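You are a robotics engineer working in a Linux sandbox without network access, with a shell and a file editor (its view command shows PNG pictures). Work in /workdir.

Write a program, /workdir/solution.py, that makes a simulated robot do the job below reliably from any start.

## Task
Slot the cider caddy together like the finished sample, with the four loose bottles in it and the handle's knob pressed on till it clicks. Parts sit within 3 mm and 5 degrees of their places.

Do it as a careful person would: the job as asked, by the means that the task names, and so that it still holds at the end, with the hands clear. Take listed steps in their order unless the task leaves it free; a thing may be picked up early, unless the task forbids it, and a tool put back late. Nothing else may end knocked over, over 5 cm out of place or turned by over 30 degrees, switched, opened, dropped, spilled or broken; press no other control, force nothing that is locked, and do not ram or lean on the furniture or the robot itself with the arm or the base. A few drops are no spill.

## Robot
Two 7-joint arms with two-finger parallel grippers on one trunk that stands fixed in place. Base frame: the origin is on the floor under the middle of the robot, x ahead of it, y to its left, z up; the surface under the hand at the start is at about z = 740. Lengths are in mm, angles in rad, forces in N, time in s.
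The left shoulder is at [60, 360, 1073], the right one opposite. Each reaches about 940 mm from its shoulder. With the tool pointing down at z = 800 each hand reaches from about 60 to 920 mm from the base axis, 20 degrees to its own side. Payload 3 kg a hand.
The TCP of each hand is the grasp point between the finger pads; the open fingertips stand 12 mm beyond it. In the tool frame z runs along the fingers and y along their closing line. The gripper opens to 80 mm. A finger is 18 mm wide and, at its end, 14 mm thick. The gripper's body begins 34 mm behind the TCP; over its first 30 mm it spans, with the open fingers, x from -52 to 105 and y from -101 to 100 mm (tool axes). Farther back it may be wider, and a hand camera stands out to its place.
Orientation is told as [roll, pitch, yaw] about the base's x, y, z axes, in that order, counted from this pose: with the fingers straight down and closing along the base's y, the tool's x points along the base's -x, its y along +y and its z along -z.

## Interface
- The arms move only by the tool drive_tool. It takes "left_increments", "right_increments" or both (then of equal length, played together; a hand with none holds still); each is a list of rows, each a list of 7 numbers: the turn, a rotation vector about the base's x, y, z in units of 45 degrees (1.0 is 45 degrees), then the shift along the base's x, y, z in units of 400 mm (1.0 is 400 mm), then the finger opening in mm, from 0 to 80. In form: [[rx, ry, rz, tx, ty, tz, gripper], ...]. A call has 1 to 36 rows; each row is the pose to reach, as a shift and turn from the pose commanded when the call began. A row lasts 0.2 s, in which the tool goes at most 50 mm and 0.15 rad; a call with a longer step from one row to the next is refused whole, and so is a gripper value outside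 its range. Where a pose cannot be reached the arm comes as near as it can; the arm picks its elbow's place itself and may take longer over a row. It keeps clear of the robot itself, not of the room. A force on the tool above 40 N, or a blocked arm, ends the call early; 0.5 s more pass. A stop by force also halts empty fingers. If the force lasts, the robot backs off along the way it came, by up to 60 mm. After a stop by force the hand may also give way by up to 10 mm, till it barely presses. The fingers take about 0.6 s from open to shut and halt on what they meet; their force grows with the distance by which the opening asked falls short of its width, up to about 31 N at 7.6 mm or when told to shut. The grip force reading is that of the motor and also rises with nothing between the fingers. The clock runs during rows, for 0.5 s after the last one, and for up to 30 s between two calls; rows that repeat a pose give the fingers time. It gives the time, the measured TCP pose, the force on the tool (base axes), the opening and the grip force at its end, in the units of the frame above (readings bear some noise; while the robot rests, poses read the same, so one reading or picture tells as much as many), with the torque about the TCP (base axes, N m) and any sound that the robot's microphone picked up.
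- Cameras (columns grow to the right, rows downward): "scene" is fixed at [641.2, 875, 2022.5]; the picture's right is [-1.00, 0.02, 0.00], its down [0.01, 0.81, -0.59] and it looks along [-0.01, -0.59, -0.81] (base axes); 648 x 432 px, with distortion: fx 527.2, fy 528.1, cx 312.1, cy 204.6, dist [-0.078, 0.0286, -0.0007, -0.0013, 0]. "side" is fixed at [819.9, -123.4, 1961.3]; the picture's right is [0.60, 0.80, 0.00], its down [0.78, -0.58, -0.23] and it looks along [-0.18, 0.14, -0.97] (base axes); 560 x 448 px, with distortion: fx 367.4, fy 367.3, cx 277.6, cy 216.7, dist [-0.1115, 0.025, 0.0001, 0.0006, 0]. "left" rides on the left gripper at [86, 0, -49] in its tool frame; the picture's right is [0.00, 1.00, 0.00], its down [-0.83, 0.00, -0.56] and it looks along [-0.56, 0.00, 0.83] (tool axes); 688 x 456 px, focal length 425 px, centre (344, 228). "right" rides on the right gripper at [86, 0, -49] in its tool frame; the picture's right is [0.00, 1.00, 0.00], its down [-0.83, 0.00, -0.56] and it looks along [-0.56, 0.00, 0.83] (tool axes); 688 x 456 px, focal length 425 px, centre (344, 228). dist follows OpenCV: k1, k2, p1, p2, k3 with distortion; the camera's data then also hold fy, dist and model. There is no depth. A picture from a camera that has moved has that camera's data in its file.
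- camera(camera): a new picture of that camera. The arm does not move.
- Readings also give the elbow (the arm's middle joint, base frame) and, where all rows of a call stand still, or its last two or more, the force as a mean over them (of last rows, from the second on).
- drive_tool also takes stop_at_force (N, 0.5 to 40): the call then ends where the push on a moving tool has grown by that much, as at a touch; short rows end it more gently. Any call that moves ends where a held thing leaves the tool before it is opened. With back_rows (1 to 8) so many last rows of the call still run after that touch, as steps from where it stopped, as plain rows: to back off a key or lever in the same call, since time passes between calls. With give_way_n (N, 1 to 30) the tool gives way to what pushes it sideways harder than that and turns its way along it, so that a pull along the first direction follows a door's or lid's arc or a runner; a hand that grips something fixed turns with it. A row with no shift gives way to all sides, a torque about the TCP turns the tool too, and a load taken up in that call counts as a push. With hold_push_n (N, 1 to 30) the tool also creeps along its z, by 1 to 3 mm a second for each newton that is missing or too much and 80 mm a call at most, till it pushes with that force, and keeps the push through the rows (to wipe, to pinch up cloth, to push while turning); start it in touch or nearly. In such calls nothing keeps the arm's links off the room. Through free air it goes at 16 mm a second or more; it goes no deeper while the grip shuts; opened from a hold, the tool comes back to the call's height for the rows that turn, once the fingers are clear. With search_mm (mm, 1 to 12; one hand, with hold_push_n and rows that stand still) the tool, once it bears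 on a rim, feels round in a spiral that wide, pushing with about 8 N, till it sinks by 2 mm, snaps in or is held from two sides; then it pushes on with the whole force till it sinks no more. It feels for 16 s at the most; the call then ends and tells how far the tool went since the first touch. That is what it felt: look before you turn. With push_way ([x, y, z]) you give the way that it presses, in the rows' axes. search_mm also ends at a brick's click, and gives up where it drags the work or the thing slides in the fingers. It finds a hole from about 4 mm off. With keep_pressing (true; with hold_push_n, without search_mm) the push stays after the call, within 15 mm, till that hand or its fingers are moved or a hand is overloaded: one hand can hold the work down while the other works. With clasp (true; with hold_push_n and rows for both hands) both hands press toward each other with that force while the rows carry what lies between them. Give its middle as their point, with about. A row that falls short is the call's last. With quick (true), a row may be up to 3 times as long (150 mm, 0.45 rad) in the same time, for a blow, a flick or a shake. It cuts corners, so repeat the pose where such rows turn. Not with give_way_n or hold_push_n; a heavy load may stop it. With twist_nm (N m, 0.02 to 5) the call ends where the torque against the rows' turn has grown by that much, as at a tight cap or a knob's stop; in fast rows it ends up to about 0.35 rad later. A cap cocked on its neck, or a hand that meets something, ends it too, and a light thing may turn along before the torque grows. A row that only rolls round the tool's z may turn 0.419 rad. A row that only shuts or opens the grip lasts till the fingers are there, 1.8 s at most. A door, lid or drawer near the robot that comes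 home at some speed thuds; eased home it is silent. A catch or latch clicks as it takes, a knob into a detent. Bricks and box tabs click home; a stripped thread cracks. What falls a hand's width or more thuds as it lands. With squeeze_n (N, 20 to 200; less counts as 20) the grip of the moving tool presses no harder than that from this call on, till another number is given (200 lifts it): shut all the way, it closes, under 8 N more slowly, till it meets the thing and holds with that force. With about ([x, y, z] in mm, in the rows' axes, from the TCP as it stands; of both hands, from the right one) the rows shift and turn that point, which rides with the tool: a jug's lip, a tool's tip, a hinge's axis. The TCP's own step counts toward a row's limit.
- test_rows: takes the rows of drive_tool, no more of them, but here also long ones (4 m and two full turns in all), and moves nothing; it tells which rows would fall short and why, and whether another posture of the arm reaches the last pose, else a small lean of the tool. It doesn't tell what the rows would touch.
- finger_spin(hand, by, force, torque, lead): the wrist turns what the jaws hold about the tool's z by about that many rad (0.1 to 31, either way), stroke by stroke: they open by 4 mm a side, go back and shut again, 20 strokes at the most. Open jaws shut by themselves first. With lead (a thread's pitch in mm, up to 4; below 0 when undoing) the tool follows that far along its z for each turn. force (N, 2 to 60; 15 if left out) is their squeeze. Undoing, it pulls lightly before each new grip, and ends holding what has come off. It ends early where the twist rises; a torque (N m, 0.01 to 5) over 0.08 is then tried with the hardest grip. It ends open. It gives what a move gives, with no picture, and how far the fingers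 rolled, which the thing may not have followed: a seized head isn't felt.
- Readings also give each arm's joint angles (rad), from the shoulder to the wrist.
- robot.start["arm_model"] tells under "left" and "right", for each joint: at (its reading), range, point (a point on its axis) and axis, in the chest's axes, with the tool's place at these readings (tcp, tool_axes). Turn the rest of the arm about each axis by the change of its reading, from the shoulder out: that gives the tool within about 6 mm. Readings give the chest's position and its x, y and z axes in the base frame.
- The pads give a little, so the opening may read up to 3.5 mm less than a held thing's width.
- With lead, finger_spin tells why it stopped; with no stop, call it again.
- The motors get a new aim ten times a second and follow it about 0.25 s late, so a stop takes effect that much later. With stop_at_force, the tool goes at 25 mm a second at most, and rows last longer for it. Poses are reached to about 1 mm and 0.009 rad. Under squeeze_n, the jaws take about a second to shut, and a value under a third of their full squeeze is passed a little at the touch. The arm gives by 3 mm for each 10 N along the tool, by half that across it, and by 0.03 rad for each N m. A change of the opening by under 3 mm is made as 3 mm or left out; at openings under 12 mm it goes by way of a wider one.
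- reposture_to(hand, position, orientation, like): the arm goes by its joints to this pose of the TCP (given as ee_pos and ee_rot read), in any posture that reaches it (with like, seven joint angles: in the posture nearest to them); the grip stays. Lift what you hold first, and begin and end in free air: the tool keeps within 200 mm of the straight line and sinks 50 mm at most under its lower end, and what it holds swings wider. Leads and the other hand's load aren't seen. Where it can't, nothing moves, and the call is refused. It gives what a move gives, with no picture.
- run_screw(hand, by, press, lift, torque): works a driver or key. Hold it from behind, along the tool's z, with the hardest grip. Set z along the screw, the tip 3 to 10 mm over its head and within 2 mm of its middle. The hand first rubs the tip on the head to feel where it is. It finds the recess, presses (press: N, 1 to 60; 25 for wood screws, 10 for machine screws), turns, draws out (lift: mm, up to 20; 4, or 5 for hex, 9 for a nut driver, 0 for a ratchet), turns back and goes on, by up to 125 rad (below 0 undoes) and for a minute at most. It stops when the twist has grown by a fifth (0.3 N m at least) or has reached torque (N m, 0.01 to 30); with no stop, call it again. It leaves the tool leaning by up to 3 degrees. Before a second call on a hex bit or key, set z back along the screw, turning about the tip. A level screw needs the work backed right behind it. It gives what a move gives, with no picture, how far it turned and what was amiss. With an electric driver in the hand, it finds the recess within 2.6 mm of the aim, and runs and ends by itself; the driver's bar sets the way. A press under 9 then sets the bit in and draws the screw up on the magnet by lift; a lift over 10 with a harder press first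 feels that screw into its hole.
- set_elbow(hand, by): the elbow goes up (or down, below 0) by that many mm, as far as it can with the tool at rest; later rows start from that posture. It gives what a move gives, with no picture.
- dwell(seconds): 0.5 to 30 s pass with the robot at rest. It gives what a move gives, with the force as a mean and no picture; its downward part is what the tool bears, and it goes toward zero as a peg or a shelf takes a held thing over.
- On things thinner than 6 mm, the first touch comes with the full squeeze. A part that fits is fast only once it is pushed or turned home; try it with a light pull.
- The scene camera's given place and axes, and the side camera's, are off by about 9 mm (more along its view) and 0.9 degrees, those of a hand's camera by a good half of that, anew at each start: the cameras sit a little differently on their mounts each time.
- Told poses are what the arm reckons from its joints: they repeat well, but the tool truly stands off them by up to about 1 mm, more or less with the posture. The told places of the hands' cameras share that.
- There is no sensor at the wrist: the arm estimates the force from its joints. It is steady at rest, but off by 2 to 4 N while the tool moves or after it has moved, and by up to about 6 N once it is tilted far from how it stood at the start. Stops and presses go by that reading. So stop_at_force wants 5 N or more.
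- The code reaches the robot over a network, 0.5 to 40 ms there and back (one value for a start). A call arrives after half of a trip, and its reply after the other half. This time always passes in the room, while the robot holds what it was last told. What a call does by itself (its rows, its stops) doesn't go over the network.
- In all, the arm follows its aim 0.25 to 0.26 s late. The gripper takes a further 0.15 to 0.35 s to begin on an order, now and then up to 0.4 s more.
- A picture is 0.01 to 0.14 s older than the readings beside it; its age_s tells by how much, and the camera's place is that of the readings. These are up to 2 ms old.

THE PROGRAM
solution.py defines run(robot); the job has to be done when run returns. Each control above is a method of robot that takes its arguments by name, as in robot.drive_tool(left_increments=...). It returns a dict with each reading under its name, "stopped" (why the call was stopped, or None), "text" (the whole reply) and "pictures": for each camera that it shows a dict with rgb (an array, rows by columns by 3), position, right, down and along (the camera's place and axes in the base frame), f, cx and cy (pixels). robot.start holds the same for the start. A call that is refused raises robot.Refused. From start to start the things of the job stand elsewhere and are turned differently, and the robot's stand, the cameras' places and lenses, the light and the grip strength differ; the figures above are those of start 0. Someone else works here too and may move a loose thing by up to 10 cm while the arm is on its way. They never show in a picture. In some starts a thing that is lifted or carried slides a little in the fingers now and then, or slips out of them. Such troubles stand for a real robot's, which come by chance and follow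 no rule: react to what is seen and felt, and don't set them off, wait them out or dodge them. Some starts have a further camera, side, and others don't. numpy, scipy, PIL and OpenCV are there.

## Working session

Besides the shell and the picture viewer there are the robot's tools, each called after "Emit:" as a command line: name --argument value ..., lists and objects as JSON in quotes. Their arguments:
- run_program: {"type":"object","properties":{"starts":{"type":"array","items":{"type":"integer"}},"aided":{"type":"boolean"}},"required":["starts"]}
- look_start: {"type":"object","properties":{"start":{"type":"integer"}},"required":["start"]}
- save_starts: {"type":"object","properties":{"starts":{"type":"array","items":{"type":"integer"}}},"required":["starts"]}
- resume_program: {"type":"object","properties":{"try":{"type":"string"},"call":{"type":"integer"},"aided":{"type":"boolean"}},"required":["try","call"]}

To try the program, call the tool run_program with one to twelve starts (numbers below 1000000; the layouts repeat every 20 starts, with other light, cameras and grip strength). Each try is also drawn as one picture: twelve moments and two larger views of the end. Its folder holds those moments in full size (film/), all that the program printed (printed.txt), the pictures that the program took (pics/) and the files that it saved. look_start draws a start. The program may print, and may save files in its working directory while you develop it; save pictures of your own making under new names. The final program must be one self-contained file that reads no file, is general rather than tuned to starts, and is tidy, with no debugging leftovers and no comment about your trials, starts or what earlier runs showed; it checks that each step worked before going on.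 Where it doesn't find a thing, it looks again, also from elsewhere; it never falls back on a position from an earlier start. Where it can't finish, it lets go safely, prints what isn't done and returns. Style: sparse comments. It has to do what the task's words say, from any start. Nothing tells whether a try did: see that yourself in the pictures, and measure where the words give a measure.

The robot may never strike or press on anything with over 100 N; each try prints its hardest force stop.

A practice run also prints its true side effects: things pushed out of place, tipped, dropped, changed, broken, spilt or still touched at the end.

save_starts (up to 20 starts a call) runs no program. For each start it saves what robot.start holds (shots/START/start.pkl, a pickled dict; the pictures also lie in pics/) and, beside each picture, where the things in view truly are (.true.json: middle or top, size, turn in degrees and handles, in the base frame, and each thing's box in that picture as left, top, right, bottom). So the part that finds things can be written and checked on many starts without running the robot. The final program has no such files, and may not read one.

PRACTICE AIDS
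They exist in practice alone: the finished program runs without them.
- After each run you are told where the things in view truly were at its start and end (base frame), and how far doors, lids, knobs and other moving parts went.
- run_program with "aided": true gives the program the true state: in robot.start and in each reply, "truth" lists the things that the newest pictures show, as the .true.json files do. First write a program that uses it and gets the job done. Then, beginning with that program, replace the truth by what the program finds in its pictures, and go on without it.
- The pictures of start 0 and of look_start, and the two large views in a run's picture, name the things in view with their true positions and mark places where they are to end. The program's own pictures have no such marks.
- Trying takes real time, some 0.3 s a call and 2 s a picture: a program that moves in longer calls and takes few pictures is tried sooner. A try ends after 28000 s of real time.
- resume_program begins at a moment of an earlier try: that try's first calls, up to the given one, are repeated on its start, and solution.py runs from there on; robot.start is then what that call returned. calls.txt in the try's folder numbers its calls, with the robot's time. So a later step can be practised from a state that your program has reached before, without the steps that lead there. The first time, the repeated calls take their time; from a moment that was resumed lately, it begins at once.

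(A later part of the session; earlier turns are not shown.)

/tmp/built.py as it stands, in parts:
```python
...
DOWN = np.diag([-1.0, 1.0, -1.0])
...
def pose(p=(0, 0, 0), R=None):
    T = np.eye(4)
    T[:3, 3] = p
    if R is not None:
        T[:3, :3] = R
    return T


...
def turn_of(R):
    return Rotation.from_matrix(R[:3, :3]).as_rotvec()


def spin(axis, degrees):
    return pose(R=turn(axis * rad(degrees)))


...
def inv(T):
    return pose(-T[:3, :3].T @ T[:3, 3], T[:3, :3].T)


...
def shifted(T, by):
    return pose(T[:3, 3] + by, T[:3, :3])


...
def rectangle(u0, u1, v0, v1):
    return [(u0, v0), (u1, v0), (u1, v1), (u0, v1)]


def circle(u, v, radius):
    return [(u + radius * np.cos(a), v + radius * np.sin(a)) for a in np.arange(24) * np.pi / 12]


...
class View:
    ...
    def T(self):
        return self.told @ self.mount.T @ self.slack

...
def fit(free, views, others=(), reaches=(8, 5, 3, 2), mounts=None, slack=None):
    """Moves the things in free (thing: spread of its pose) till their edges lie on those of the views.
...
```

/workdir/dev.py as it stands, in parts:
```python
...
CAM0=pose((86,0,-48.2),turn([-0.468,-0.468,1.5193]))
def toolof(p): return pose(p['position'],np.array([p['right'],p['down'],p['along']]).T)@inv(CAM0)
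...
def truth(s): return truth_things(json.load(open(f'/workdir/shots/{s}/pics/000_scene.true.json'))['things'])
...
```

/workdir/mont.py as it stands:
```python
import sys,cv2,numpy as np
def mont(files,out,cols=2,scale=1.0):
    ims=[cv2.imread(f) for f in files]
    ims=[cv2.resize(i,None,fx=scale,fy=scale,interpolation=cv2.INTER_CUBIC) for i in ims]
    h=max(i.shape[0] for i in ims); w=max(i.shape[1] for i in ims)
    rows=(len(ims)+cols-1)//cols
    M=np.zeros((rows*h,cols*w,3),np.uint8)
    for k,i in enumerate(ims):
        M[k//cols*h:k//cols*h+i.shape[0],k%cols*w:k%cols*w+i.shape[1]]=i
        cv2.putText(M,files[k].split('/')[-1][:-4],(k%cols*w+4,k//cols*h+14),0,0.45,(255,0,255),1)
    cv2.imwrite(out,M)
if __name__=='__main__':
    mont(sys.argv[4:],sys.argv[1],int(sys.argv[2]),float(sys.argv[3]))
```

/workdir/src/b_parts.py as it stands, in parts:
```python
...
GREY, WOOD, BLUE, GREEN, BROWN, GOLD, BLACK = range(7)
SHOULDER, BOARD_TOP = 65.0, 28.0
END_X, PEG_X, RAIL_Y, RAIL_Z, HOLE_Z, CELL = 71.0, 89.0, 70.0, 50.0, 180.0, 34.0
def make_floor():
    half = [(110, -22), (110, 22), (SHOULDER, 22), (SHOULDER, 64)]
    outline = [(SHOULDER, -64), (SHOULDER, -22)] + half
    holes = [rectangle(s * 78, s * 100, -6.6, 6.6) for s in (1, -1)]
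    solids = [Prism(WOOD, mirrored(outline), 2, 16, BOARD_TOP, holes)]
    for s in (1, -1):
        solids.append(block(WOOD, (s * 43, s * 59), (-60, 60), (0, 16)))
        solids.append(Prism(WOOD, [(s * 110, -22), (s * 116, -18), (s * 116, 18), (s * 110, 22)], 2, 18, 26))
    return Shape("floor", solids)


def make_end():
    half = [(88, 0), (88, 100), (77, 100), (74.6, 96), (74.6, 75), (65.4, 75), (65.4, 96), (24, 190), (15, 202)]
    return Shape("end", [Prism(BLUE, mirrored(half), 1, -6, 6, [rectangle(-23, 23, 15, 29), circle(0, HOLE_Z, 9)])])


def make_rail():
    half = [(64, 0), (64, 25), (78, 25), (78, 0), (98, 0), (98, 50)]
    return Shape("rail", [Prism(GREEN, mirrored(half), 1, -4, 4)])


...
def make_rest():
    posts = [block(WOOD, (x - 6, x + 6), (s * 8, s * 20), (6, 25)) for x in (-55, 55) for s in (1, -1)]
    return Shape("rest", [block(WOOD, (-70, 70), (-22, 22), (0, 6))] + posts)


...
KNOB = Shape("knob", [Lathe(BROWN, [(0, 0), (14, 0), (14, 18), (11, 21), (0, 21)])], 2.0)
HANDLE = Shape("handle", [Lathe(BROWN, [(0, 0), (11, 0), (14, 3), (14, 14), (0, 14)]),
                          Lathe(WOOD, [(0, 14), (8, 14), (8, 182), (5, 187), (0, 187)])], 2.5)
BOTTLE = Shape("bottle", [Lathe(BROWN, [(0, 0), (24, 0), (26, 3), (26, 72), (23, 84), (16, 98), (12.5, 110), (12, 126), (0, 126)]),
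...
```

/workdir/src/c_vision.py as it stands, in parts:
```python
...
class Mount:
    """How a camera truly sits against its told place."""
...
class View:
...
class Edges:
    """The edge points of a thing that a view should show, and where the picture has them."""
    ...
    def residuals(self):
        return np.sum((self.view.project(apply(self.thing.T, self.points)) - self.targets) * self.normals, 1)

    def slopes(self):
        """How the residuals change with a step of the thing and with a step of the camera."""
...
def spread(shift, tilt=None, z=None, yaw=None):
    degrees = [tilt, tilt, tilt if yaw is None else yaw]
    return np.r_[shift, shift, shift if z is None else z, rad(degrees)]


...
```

View /workdir/v/a.png

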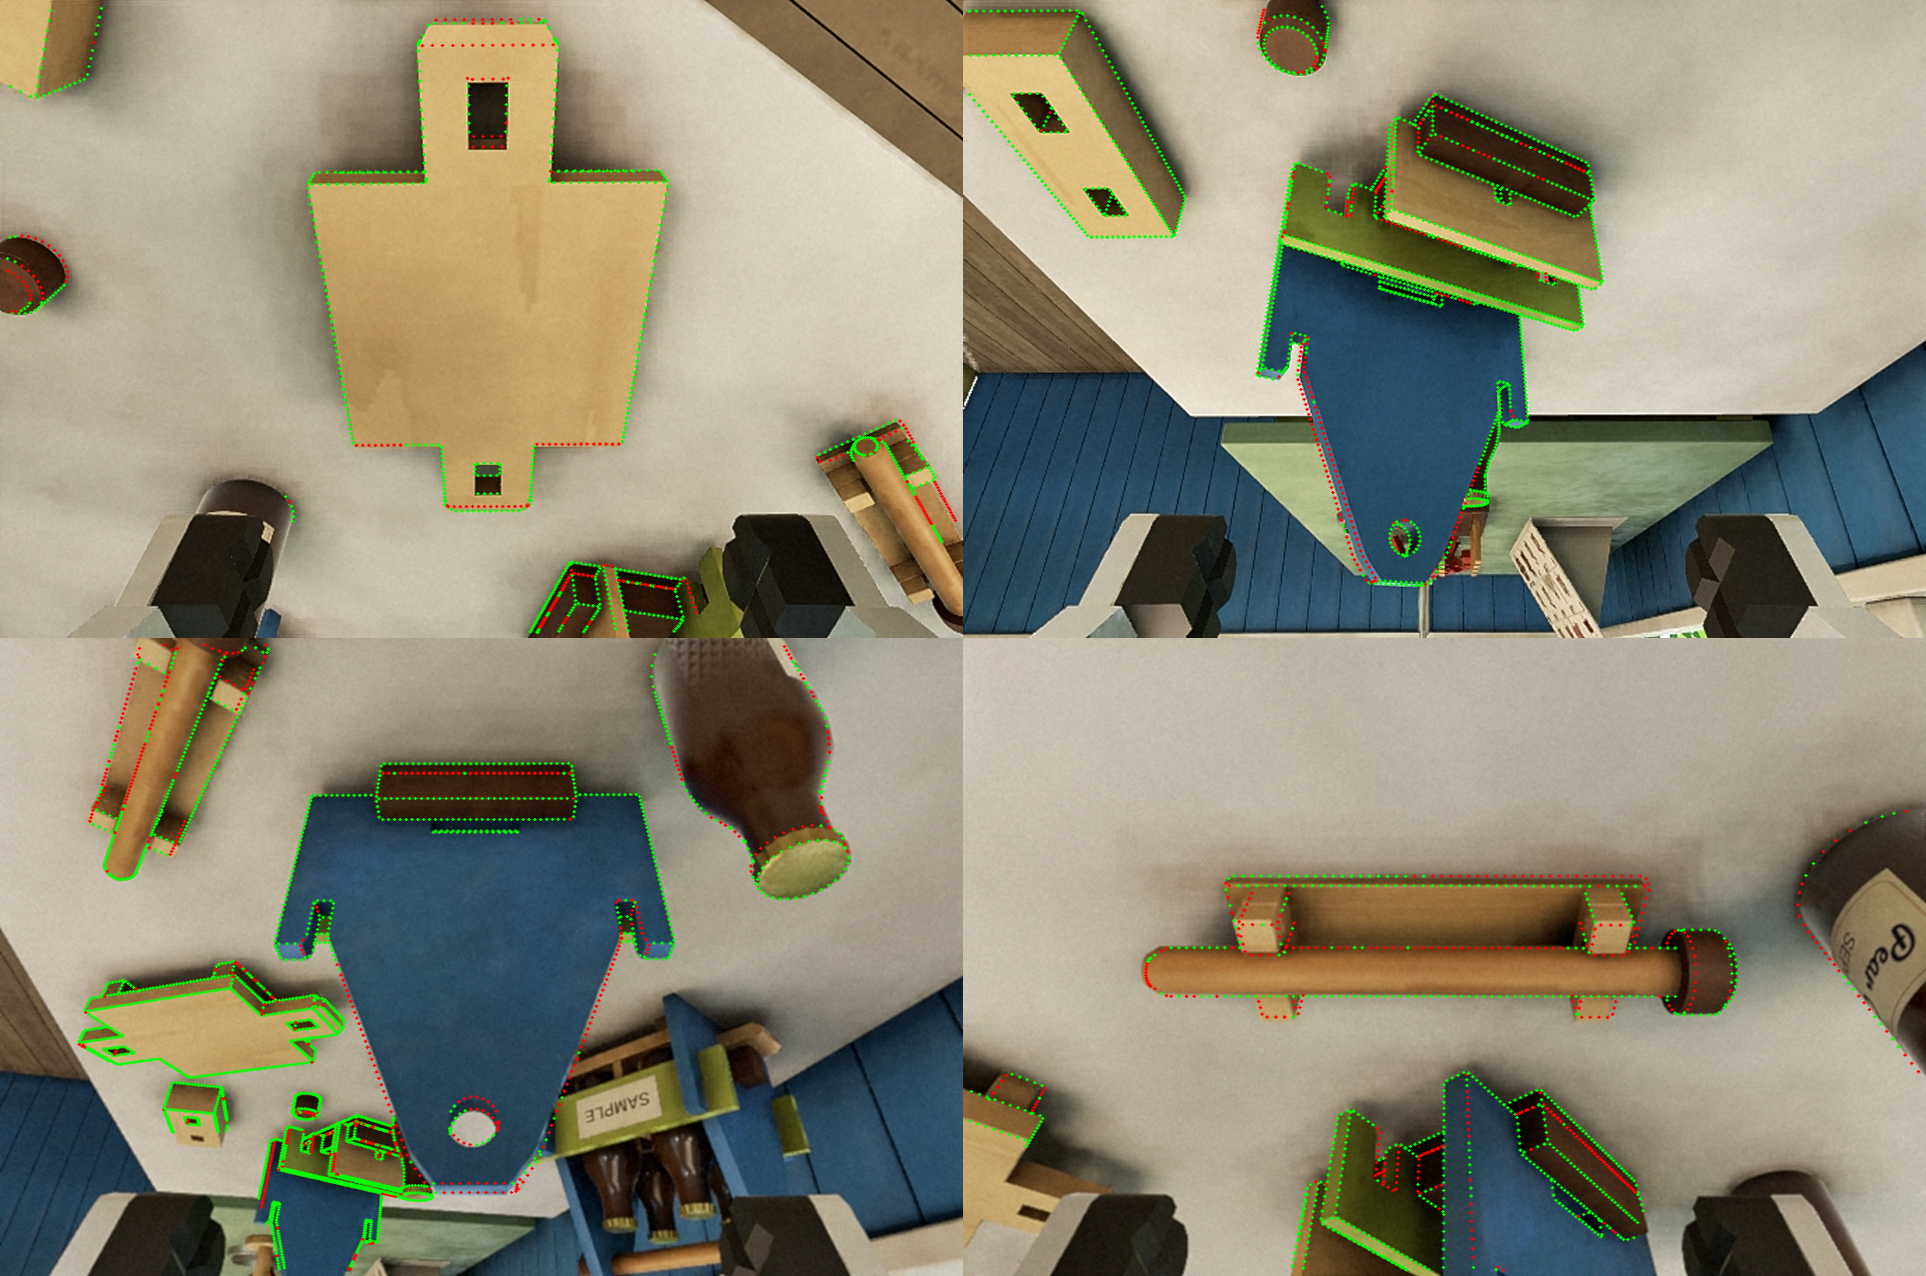

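```bash
cd /workdir; cat >> dev.py <<'E'
def faces(shape,things,views,reach=3,fold=(0,1),thr=0.12,minw=6):
    keys={};rows=[]
    lathe=isinstance(shape.solids[0],Lathe)
    def key(p,n):
        p=p.copy();n=n.copy()
        if lathe:
            r=np.hypot(*p[:2]);n=np.array([(n[:2]@p[:2])/r,0,n[2]]);p=np.array([r,0,p[2]])
        for a in fold:
            if p[a]<0: p[a]*=-1;n[a]*=-1
        n=np.round(n,2)+0.
        k=(tuple(n.tolist()),round(float(n@p)*2)/2 if np.abs(n).max()>.99 else ('z',int(p[2]//(10 if lathe else 25))*(10 if lathe else 25)))
        return keys.setdefault(k,len(keys))
    for v in views:
        for t in things:
            if t.shape is not shape: continue
            e=Edges(v,t,[o for o in things if o is not t],reach)
            if not e.count: continue
            r=e.residuals();J=e.slopes()[0][:,:3]
            for i,k in enumerate(e.index):
                n1,n2=shape.n1[k],shape.n2[k]
                if e.weights[i]<.2: continue
                if n1@n2>.95: c=[J[i]@n1/2,J[i]@n2/2]
                else: c=J[i]@np.linalg.pinv(np.array([n1,n2]))
                rows.append((key(shape.points[k],n1),key(shape.points[k],n2),c[0],c[1],r[i],e.weights[i]))
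    A=np.zeros((len(rows),len(keys)));r=np.array([x[4] for x in rows]);w0=np.array([x[5] for x in rows])
    for i,x in enumerate(rows): A[i,x[0]]+=x[2];A[i,x[1]]+=x[3]
    d=np.zeros(len(keys))
    for s in (3,2,1,.7,.5,.5):
        w=w0/(1+((r+A@d)/s)**2);H=A.T@(w[:,None]*A)+np.eye(len(keys))*.5;d=-np.linalg.solve(H,A.T@(w*r))
    sd=np.sqrt(np.diag(np.linalg.inv(H)))
    print('==',shape.name)
    for k,i in sorted(keys.items(),key=lambda x:str(x[0])):
        if abs(d[i])>thr and sd[i]<1/np.sqrt(minw): print('  ',k,'%+.2f +-%.2f'%(d[i],sd[i]*.5))
E
cat > t2.py <<'E'
from dev import *
P=pickle.load(open('runs/002_start0/pics.pkl','rb'))
st=pickle.load(open('shots/0/start.pkl','rb'))
M={'left':Mount(),'right':Mount()}
V=[View(p,M['right' if k<9 else 'left'],toolof(p)) for k,p in enumerate(P)]+[View(st['pictures'][h],M[h],toolof(st['pictures'][h])) for h in M]
V=V[4:]
th=truth(0)
free={t:spread(.5,.05,.1,.5) for t in th if t.name in('floor','end','rail','lower divider','upper divider','holder')}
q=fit(free,V,th,reaches=(20,14,10,6,4,3,2),mounts={m:spread(5,.6) for m in M.values()},slack=spread(.5,.1))
q=fit({t:spread(1,.05,.1,1) if t.name!='handle' else spread(1,1) for t in th if t not in free},V,th,reaches=(4,3,2))
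for s in sys.argv[1:]: faces(globals()[s],th,V,reach=5)
E
python3 t2.py FLOOR END RAIL LOWER UPPER HANDLE BOTTLE RACK REST HOLDER
```

```text
== floor
   ((-1.0, 0.0, 0.0), -100.0) +0.72 +-0.10
   ((-1.0, 0.0, 0.0), -43.0) +0.86 +-0.09
   ((0.0, 0.0, -1.0), -16.0) -0.18 +-0.04
   ((0.0, 0.0, -1.0), -18.0) -0.72 +-0.19
   ((0.0, 0.0, -1.0), 0.0) -0.40 +-0.09
   ((0.0, 0.0, 1.0), 26.0) -0.30 +-0.09
   ((0.0, 1.0, 0.0), 22.0) +0.17 +-0.03
   ((0.0, 1.0, 0.0), 60.0) +0.29 +-0.10
   ((0.55, 0.83, 0.0), ('z', 25)) -0.16 +-0.11
   ((1.0, 0.0, 0.0), 110.0) +0.46 +-0.08
   ((1.0, 0.0, 0.0), 116.0) -0.38 +-0.06
   ((1.0, 0.0, 0.0), 59.0) -1.24 +-0.07
   ((1.0, 0.0, 0.0), 65.0) +0.31 +-0.03
== end
   ((-0.13, 0.0, -0.99), ('z', 175)) -0.35 +-0.15
   ((-0.13, 0.0, 0.99), ('z', 150)) +0.80 +-0.13
   ((-0.38, 0.0, -0.92), ('z', 175)) -0.30 +-0.13
   ((-0.38, 0.0, 0.92), ('z', 150)) +0.75 +-0.13
   ((-0.61, 0.0, -0.79), ('z', 175)) -0.19 +-0.12
   ((-0.61, 0.0, 0.79), ('z', 150)) +0.60 +-0.12
   ((-0.79, 0.0, 0.61), ('z', 150)) +0.48 +-0.14
   ((-0.86, 0.0, 0.51), ('z', 100)) +1.15 +-0.10
   ((-0.86, 0.0, 0.51), ('z', 75)) +0.76 +-0.12
   ((-0.92, 0.0, 0.38), ('z', 175)) +0.45 +-0.16
   ((-0.99, 0.0, -0.13), ('z', 175)) +0.21 +-0.12
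   ((-0.99, 0.0, 0.13), ('z', 175)) +0.47 +-0.13
   ((-1.0, 0.0, 0.0), -23.0) +0.32 +-0.11
   ((-1.0, 0.0, 0.0), -74.5) +0.65 +-0.05
   ((0.0, 0.0, -1.0), -29.0) +0.54 +-0.06
   ((0.0, 0.0, 1.0), 15.0) +0.16 +-0.06
   ((0.0, 0.0, 1.0), 202.0) +0.48 +-0.05
   ((0.0, 0.0, 1.0), 75.0) +0.24 +-0.10
   ((0.8, 0.0, 0.6), ('z', 175)) -1.42 +-0.08
   ((0.8, 0.0, 0.6), ('z', 200)) -1.42 +-0.12
   ((0.92, 0.0, 0.4), ('z', 100)) -1.10 +-0.05
   ((0.92, 0.0, 0.4), ('z', 125)) -1.31 +-0.04
   ((0.92, 0.0, 0.4), ('z', 150)) -1.33 +-0.05
   ((0.92, 0.0, 0.4), ('z', 175)) -1.59 +-0.08
   ((0.92, 0.0, 0.4), ('z', 75)) -0.71 +-0.08
   ((1.0, 0.0, 0.0), 65.5) -0.77 +-0.05
== rail
   ((-1.0, 0.0, 0.0), -78.0) -1.51 +-0.09
   ((0.0, 0.0, -1.0), -25.0) -0.19 +-0.14
   ((0.0, 0.0, -1.0), 0.0) -0.40 +-0.09
   ((1.0, 0.0, 0.0), 64.0) +1.52 +-0.08
== lower divider
   ((-0.86, 0.0, 0.51), ('z', 50)) +0.40 +-0.17
   ((0.0, 0.0, -1.0), 0.0) -0.47 +-0.15
   ((0.0, 0.0, 1.0), 60.0) -0.12 +-0.05
== upper divider
   ((-1.0, 0.0, 0.0), -4.5) -0.18 +-0.18
== handle
   ((0.0, 0.0, 1.0), 14.0) +1.03 +-0.06
   ((0.7, 0.0, -0.71), ('z', 0)) +0.57 +-0.14
   ((0.71, 0.0, -0.71), ('z', 0)) +0.68 +-0.07
   ((0.85, 0.0, 0.51), ('z', 180)) +0.30 +-0.09
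   ((0.86, 0.0, 0.51), ('z', 180)) +0.30 +-0.05
   ((1.0, 0.0, 0.0), 14.0) -0.24 +-0.05
== bottle
   ((0.0, 0.0, -1.0), -126.0) -0.26 +-0.06
   ((0.0, 0.0, 1.0), 132.0) -0.34 +-0.04
   ((0.83, 0.0, -0.55), ('z', 0)) -0.50 +-0.07
   ((0.89, 0.0, 0.45), ('z', 80)) -0.54 +-0.08
   ((0.89, 0.0, 0.45), ('z', 90)) -0.48 +-0.06
   ((0.96, 0.0, 0.28), ('z', 100)) -0.60 +-0.06
   ((0.96, 0.0, 0.28), ('z', 90)) -0.49 +-0.10
   ((0.97, 0.0, 0.24), ('z', 70)) +0.28 +-0.06
   ((0.97, 0.0, 0.24), ('z', 80)) +0.32 +-0.12
   ((0.99, 0.0, 0.03), ('z', 110)) +0.17 +-0.05
   ((0.99, 0.0, 0.03), ('z', 120)) +0.36 +-0.11
   ((0.99, 0.0, 0.08), ('z', 120)) +0.18 +-0.09
   ((0.99, 0.0, 0.08), ('z', 130)) +0.38 +-0.09
   ((1.0, 0.0, 0.0), 26.0) -0.39 +-0.03
== rack
   ((0.0, -1.0, 0.0), -4.5) -0.53 +-0.08
   ((0.0, -1.0, 0.0), -59.5) -0.31 +-0.07
   ((0.0, -1.0, 0.0), -61.5) -0.42 +-0.05
   ((0.0, 0.0, -1.0), -8.0) +5.60 +-0.16
   ((0.0, 0.0, -1.0), 0.0) -0.32 +-0.04
   ((0.0, 0.0, 1.0), 28.0) -0.31 +-0.03
   ((0.0, 1.0, 0.0), 48.5) +0.21 +-0.07
   ((0.0, 1.0, 0.0), 50.5) +0.18 +-0.08
== rest
   ((-1.0, 0.0, 0.0), -49.0) -0.36 +-0.05
   ((0.0, -1.0, 0.0), -8.0) -0.79 +-0.09
   ((0.0, 0.0, -1.0), 0.0) -0.41 +-0.06
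   ((0.0, 0.0, 1.0), 25.0) -0.39 +-0.06
   ((0.0, 0.0, 1.0), 6.0) -1.44 +-0.06
   ((0.0, 1.0, 0.0), 20.0) +1.69 +-0.05
   ((1.0, 0.0, 0.0), 61.0) +0.16 +-0.05
== holder
   ((0.0, -1.0, 0.0), -6.5) -0.35 +-0.05
   ((0.0, 1.0, 0.0), 25.0) -0.16 +-0.03
   ((1.0, 0.0, 0.0), 19.0) +0.13 +-0.12
```

```bash
cd /workdir; python3 - <<'E'
import re
s=open('src/b_parts.py').read()
s=s.replace("SHOULDER, BOARD_TOP = 65.0","SHOULDER, BOARD_TOP = 65.3").replace("rectangle(s * 78, s * 100,","rectangle(s * 78, s * 99.3,").replace("(s * 43, s * 59)","(s * 42, s * 58)")
s=s.replace("[(88, 0), (88, 100), (77, 100), (74.6, 96), (74.6, 75), (65.4, 75), (65.4, 96), (24, 190), (15, 202)]","[(88, 0), (88, 100), (76, 100), (73.9, 96), (73.9, 75), (64.7, 75), (64.7, 96), (22.3, 190), (13.3, 202)]").replace("rectangle(-23, 23, 15, 29), circle(0, HOLE_Z, 9)","rectangle(-22.7, 22.7, 15.4, 28.6), circle(0, HOLE_Z, 8.7)")
s=s.replace("[(64, 0), (64, 25), (78, 25), (78, 0), (98, 0), (98, 50)]","[(65.5, 0), (65.5, 25), (79.5, 25), (79.5, 0), (98, 0), (98, 50)]")
s=s.replace("(14, 14), (0, 14)]","(14, 15), (0, 15)]").replace("(0, 14), (8, 14)","(0, 15), (8, 15)")
s=s.replace("(s * 8, s * 20), (6, 25)","(s * 8.8, s * 22), (5, 25)").replace("(-22, 22), (0, 6)","(-22, 22), (0, 5)")
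open('src/b_parts.py','w').write(s)
E
cat > hooks.py <<'E'


import pickle as _pk
class _Log:
    def __init__(s,r): s._r=r; s.start=r.start; s.Refused=r.Refused; s.log=[('start',{},s._slim(r.start))]
    def _slim(s,o): return {k:(v if k!='pictures' else {c:{a:b for a,b in p.items() if a!='rgb'} for c,p in v.items()}) for k,v in o.items()}
    def __getattr__(s,n):
        def f(**k):
            o=getattr(s._r,n)(**k); s.log.append((n,k,s._slim(o))); return o
        return f
_run=run
def run(robot):
    r=_Log(robot)
    try: _run(r)
    finally: _pk.dump(r.log,open('log.pkl','wb'))
E
cat > exp_base.py <<'E'

np.set_printoptions(precision=2,suppress=True,linewidth=200)
def tool(x,y,z,yaw=0,pitch=0): return at(x,y,z,yaw)@spin(Y,-pitch)@pose(R=DOWN)
class A:
    def __init__(s,r,h): s.r=r;s.h=h;s.g=80;s.upd(r.start)
    def upd(s,o):
        s.T=pose(o[s.h+'_ee_pos'],Rotation.from_euler('xyz',o[s.h+'_ee_rot']).as_matrix()@DOWN);s.o=o;s.F=np.array(o[s.h+'_force']);s.w=o[s.h+'_width']
    def go(s,T,g=None,v=40,hold=0,**k):
        if g is not None: s.g=g
        rv=turn_of(T[:3,:3]@s.T[:3,:3].T);d=T[:3,3]-s.T[:3,3]
        n=int(max(norm(d)/v,norm(rv)/.12))+1
        rows=[[*(rv*j/n/(np.pi/4)),*(d*j/n/400),s.g] for j in range(1,n+1)]
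        rows+=[rows[-1]]*hold
        o=s.r.drive_tool(**{s.h+'_increments':rows},**k);s.upd(o)
        s.err=np.r_[s.T[:3,3]-T[:3,3],np.degrees(turn_of(s.T[:3,:3]@T[:3,:3].T))]
        if o['stopped'] or norm(s.err)>3: print(s.h,T[:3,3],s.err,o['stopped'])
        return o
    def by(s,d,**k): return s.go(shifted(s.T,d),**k)
    def fine(s,T,**k):
        s.go(T,**k);s.go(T,v=5)
    def grip(s,g,**k):
        o=s.go(s.T,g=g,hold=1,**k);print('grip',s.h,s.w,o[s.h+'_gripper_force'])
    def shot(s): return s.r.camera(camera=s.h)
    def look(s,target,yaw,elev,dist):
        T=tool(0,0,0,yaw,55.8-elev);R=T[:3,:3]
        s.go(pose(np.array(target)-R@np.array([-.562,0,.827])*dist-R@np.array([86,0,-49.]),R));s.shot()
E
cat > exp.py <<'E'
def run(robot):
    L=A(robot,'left');R=A(robot,'right')
    # small-move precision
    T=tool(560,-150,1000)
    R.go(T);print('big',R.err)
    for k in range(3): R.go(T);print('fix',R.err)
    for d in ([.3,0,0],[0,.5,0],[0,0,-.5],[-2,0,0],[0,0,-10],[0,10,0]):
        R.by(d);print(d,R.err,R.F)
    R.go(R.T,hold=4);print('still',R.err,R.F)
    R.shot();L.shot()
    # left end: pick and show
    L.go(tool(736,282,1050,16));L.go(tool(736,282,1000,16),g=40);L.shot();L.fine(tool(736,282,934,16),v=20);L.shot();L.grip(0);L.shot()
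    L.by([0,0,100],v=15);print(L.F,L.w);L.shot()
    L.go(tool(560,200,1120,0));L.shot()
    R.go(tool(560,-100,1080,90,30))
    R.look([560,200,960],90,15,200);R.look([600,200,1010],90,10,150);R.look([560,200,1090],90,0,170);R.look([560,200,1030],75,10,280)
    R.go(tool(560,-100,1080,90,30))
    L.go(tool(736,282,1050,16));L.fine(tool(736,282,970,16),v=20);o=L.by([0,0,-45],v=5,stop_at_force=6);print(o['text'][:330],L.T[:3,3]);L.grip(40);L.by([0,0,100])
    # lower divider with the end beside it
    L.go(tool(767,176,1050,16),g=30);L.go(tool(767,176,960,16));L.shot();L.fine(tool(767,176,800,16),v=15);print(L.F);L.shot();L.grip(0);L.by([0,0,160],v=15);L.shot()
    L.go(tool(560,200,1040,0));L.shot();R.look([560,200,1010],90,10,150);R.look([560,200,1010],70,0,150);R.go(tool(560,-100,1080,90,30))
    L.go(tool(767,176,1000,16));L.fine(tool(767,176,830,16),v=20);o=L.by([0,0,-45],v=5,stop_at_force=6);print(L.T[:3,3]);L.grip(30);L.by([0,0,240])
    # floor by the tongue
    R.go(tool(500,-150,1050,31));R.go(tool(581-76*.857,-5-76*.515,900,31),g=70);R.shot();R.fine(tool(581-76*.857,-5-76*.515,762,31),v=20);R.shot();R.grip(0);R.shot()
    R.by([0,0,80],v=10);print(R.F,R.o['right_ft_torque'],R.w);R.shot();robot.dwell(seconds=5);R.shot()
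    o=robot.camera(camera='scene');print([t for t in o['truth'] if 'floor' in t['name']])
    R.go(tool(520,-110,850,80),v=20);R.shot();o=robot.camera(camera='scene');print([t for t in o['truth'] if 'floor' in t['name']])
    R.go(tool(520,-110,775,80),v=20);o=R.by([0,0,-25],v=5,stop_at_force=6);print(R.T[:3,3],R.F);R.grip(70);R.by([0,0,150])
E
cat > bexp.sh <<'E'
cd /workdir; cat src/*.py exp_base.py exp.py hooks.py > solution.py
E
sh bexp.sh
```

```text
(no output)
```

Emit:
run_program --starts '[0]' --aided true

```text
start 0: the program ran to its end; ended at 97 s after 83 calls; force stops 3, the hardest at 53 N; side effects: none; picture: runs/004_start0/film.png
truly, at the start (base frame, mm): caddy floor middle [581.0, -5.0, 754.0], turned 31.0 degrees; caddy divider middle [767.0, 176.0, 778.0], turned 16.0 degrees; caddy divider middle [761.0, -266.0, 778.0], turned -29.0 degrees; caddy end middle [736.0, 282.0, 849.0], turned 16.0 degrees; locking peg middle [668.0, -501.0, 766.0], turned 144.0 degrees; caddy rail middle [752.0, 229.0, 773.0], turned 16.0 degrees; caddy end middle [708.0, -362.0, 849.0], turned -29.0 degrees; locking peg middle [677.0, -442.0, 766.0], turned 10.0 degrees; caddy rail middle [735.0, -314.0, 773.0], turned -29.0 degrees; pear cider bottle middle [614.0, 423.0, 806.0], turned 5.0 degrees; pear cider bottle middle [817.0, 384.0, 806.0], turned 116.0 degrees; pear cider bottle middle [754.0, -522.0, 806.0], turned -82.0 degrees; pear cider bottle middle [776.0, -51.0, 806.0], turned -56.0 degrees; caddy handle middle [581.0, 277.0, 764.0], turned -21.0 degrees; handle knob middle [668.0, -185.0, 751.0], turned -102.0 degrees; key holder middle [550.0, -240.0, 755.0], turned -90.0 degrees
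truly, at the end (base frame, mm): caddy floor middle [534.0, -34.0, 754.0], turned 80.0 degrees; caddy divider middle [758.0, 199.0, 778.0], turned 16.0 degrees; caddy divider middle [761.0, -266.0, 778.0], turned -29.0 degrees; caddy end middle [736.0, 283.0, 849.0], turned 16.0 degrees; locking peg middle [668.0, -501.0, 766.0], turned 144.0 degrees; caddy rail middle [751.0, 231.0, 773.0], turned 16.0 degrees; caddy end middle [708.0, -362.0, 849.0], turned -29.0 degrees; locking peg middle [677.0, -442.0, 766.0], turned 10.0 degrees; caddy rail middle [735.0, -314.0, 773.0], turned -29.0 degrees; pear cider bottle middle [614.0, 423.0, 806.0], turned 5.0 degrees; pear cider bottle middle [817.0, 384.0, 806.0], turned 116.0 degrees; pear cider bottle middle [754.0, -522.0, 806.0], turned -82.0 degrees; pear cider bottle middle [776.0, -51.0, 806.0], turned -56.0 degrees; caddy handle middle [581.0, 277.0, 764.0], turned -21.0 degrees; handle knob middle [668.0, -185.0, 751.0], turned -102.0 degrees; key holder middle [550.0, -240.0, 755.0], turned -90.0 degrees
t 12.0 30.7
[ 0.8  1.  -1.5] 12.0
right [ 560.    118.89 1133.59] [10.2  -4.79 -5.29 -0.33  2.12 -0.52] stopped in row 3 (left hand): the force on the tool passed its limit at 46 N (the readings are from after the stop) (hand on the other arm); the commanded pose is now the measured one
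right [ 513.25   25.53 1106.12] [ 1.65  0.57 -4.32 -0.2  -0.24 -0.46] None
left [ 736.  282. 1050.] [-6.7  -8.6   7.3  -0.58 -3.66 -6.53] None
left [736.  281.6 925.8] [ 0.8   0.    7.8   0.06 -0.4   0.  ] stopped in row 10 (left hand): the force on the tool changed by as much as was asked; the commanded pose now lies on the row's line, as far along as the tool got
time_s: 37.9
left_ee_pos: [736.8, 281.6, 933.6]
left_ee_rot: [-0.001, -0.003, 0.279]
left_force: [1.6, 0.4, 0.7]
left_ft_torque: [-0.23, 0.15, -0.1]
left_width: 12.0
left_gripper_force: 31.3
left_joint angles: [0.068, 0.545, 0.056, 1.66, -0.035, 0.934, 0.415]
left_elbow: [293.1, 339.9, 1301.0]
right_ee_pos: [559.2, -99.9, 1080.5 [736.8 281.6 933.6]
grip left 40.0 0.1
[1.1 0.2 1.3]
grip left 8.1 31.2
right [ 560.    147.38 1063.54] [ 10.5  -24.18   8.16   2.61  -0.48  -1.12] stopped in row 7 (left hand): the force on the tool passed its limit at 51 N (the readings are from after the stop) (hand on the other arm); the commanded pose is now the measured one
left [ 767.  176. 1000.] [ 3.3  18.   -5.1  -4.8  -0.77  2.53] None
left [767. 176. 830.] [ 5.2   9.7  74.7   4.04  0.49  1.21] stopped in row 8 (left hand): the force on the tool passed its limit at 53 N (the readings are from after the stop); the commanded pose is now the measured one
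left [766.3 173.9 787. ] [ 0.   0.1 32.9  0.   0.   0. ] stopped in row 5 (left hand): the force on the tool changed by as much as was asked; the commanded pose now lies on the row's line, as far along as the tool got
[766.3 174.  819.9]
grip left 30.0 0.1
grip right 44.0 30.9
[-0.6 -0.7 -3.5] [0.22, 0.18, 0.11] 44.0
[{'name': 'caddy floor', 'centre': [581.0, -5.0, 834.0], 'size': [232.0, 128.0, 28.0], 'yaw': 31.0, 'tilt': 0, 'foot_top_z': [819.0, 848.0]}]
[{'name': 'caddy floor', 'centre': [533.0, -35.0, 843.0], 'size': [232.0, 128.0, 28.0], 'yaw': 80.0, 'tilt': 0, 'foot_top_z': [829.0, 857.0]}]
right [ 520.4 -109.2  749.1] [ 0.4  -0.1  13.1  -0.06  0.01 -0.  ] stopped in row 5 (right hand): the force on the tool changed by as much as was asked; the commanded pose now lies on the row's line, as far along as the tool got
[ 520.8 -109.3  762.2] [-0.6 -0.3 -1.7]
grip right 70.0 0.0
```

```bash
cd /workdir; head -14 runs/004_start0/printed.txt | cut -c1-200; cat >> dev.py <<'E'
def readings(o,h): return pose(o[h+'_ee_pos'],Rotation.from_euler('xyz',o[h+'_ee_rot']).as_matrix()@DOWN)
def load(run):
    d=glob.glob(f'/workdir/runs/{run:03d}_*')[0];log=pickle.load(open(d+'/log.pkl','rb'))
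    files=[f for f in sorted(glob.glob(d+'/pics/*.png'),key=lambda f:int(os.path.basename(f).split('_')[0])) if '/000_' not in f];out=[];k=0
    for n,kw,o in log:
        if 'left_ee_pos' in o: last=o
        if n=='camera':
            h=kw['camera'];p=dict(o['pictures'][h]);p['rgb']=cv2.imread(files[k])[...,::-1].copy();p['file']=os.path.basename(files[k]);k+=1
            p['hand']=h;p['o']=last;p['truth']=o.get('truth');out.append(p)
    return log,out
E
python3 - <<'E'
from dev import *
log,P=load(4)
for p in P:
    h=p['hand']
    if h=='scene': continue
    C=pose(p['position'],np.array([p['right'],p['down'],p['along']]).T);D=inv(readings(p['o'],h))@C
    print(p['file'],D[:3,3],np.degrees(turn_of(inv(CAM0)@D)),p['o'][h+'_ee_pos'])
E
P=runs/004_start0/pics; F=($(ls $P/*.png | grep -v 000_)); python3 mont.py v/a.png 4 0.75 ${F[@]:2:20}
```

```text
big [-0.3 -0.8  0.3  0.   0.   0. ]
fix [ 0.6   0.6  -0.4   0.    0.    0.11]
fix [0.1  0.3  0.3  0.   0.   0.11]
fix [ 0.2   0.2   0.3   0.    0.   -0.52]
[0.3, 0, 0] [-0.4   0.    0.    0.    0.    0.11] [-1.5 -0.8 -0.9]
[0, 0.5, 0] [ 0.1 -0.5  0.   0.   0.   0. ] [-1.5 -0.7 -0.8]
[0, 0, -0.5] [-0.3  0.1 -0.5  0.   0.   0. ] [-1.8 -0.5 -0.6]
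[-2, 0, 0] [ 0.   0.  -0.1  0.   0.   0. ] [-1.1  0.1 -0.4]
[0, 0, -10] [ 0.2  0.3 -0.3  0.   0.   0. ] [-1.1 -0.9  0.5]
[0, 10, 0] [ 0.3  -0.8   0.    0.    0.   -0.11] [-1.  -2.3 -1.7]
still [0.   0.   0.2  0.   0.   0.11] [-1.  -2.2 -1.7]
grip left 12.0 30.7
[ 0.8  1.  -1.5] 12.0
right [ 560.    118.89 1133.59] [10.2  -4.79 -5.29 -0.33  2.12 -0.52] stopped in row 3 (left hand): the force on the tool passed its limit at 46 N (the readings are from after the stop) (hand on the o
014_right.png [ 85.1   0.  -48.1] [-0.01 -0.05 -0.02] [558.4, -140.2, 989.1]
015_left.png [ 85.9    0.02 -47.8 ] [ 0.04 -0.07 -0.14] [485.0, 266.2, 1098.2]
018_left.png [ 86.03   0.09 -47.76] [ 0.05  0.03 -0.08] [736.3, 282.1, 999.6]
022_left.png [ 85.93   0.19 -48.  ] [ 0.09 -0.03 -0.07] [735.8, 281.8, 933.7]
024_left.png [ 85.93   0.16 -47.5 ] [ 0.06 -0.01 -0.11] [735.7, 281.8, 933.9]
026_left.png [ 86.15   0.18 -47.73] [ 0.01 -0.06 -0.14] [735.8, 282.2, 1034.5]
029_left.png [ 85.99  -0.34 -47.63] [-0.02 -0.02 -0.06] [559.4, 200.3, 1119.9]
033_right.png [ 86.49  -0.82 -48.64] [ 0.11 -0.02 -0.01] [559.7, 104.0, 1030.4]
035_right.png [ 86.25  -0.84 -48.62] [ 0.1  -0.03  0.04] [600.2, 147.2, 1064.1]
037_right.png [ 86.68  -1.04 -48.52] [ 0.17 -0.01  0.02] [570.2, 114.1, 1128.3]
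039_right.png [ 86.18  -0.88 -48.42] [0.04 0.07 0.  ] [514.9, 26.1, 1101.8]
051_left.png [ 86.11   0.38 -47.86] [ 0.05 -0.07 -0.05] [767.5, 176.3, 960.2]
055_left.png [ 86.15   0.15 -47.64] [ 0.07 -0.07 -0.08] [767.3, 176.7, 800.1]
058_left.png [ 86.03   0.22 -47.94] [ 0.13 -0.04 -0.05] [766.5, 177.0, 959.4]
061_left.png [ 86.04   0.37 -47.84] [ 0.02 -0.06 -0.08] [561.4, 199.9, 1041.2]
063_right.png [ 86.48  -1.1  -48.93] [ 0.15  0.06 -0.01] [570.5, 123.2, 1071.7]
065_right.png [ 86.5   -0.79 -48.39] [0.08 0.03 0.  ] [539.4, 142.2, 1053.2]
078_right.png [ 85.46  -0.5  -48.08] [ 0.06 -0.06 -0.04] [515.8, -43.9, 900.2]
081_right.png [ 85.16  -1.1  -48.28] [ 0.06  0.06 -0.07] [515.8, -44.3, 762.3]
084_right.png [ 85.16  -1.01 -48.3 ] [ 0.08  0.04 -0.04] [515.7, -44.4, 762.3]
086_right.png [ 85.36  -0.55 -48.36] [ 0.06 -0.08 -0.09] [515.8, -44.4, 841.7]
089_right.png [ 85.33  -0.79 -48.36] [ 0.06  0.02 -0.05] [515.6, -44.4, 842.2]
092_right.png [ 86.11  -0.94 -48.27] [ 0.08 -0.05 -0.05] [519.8, -110.3, 850.8]
```

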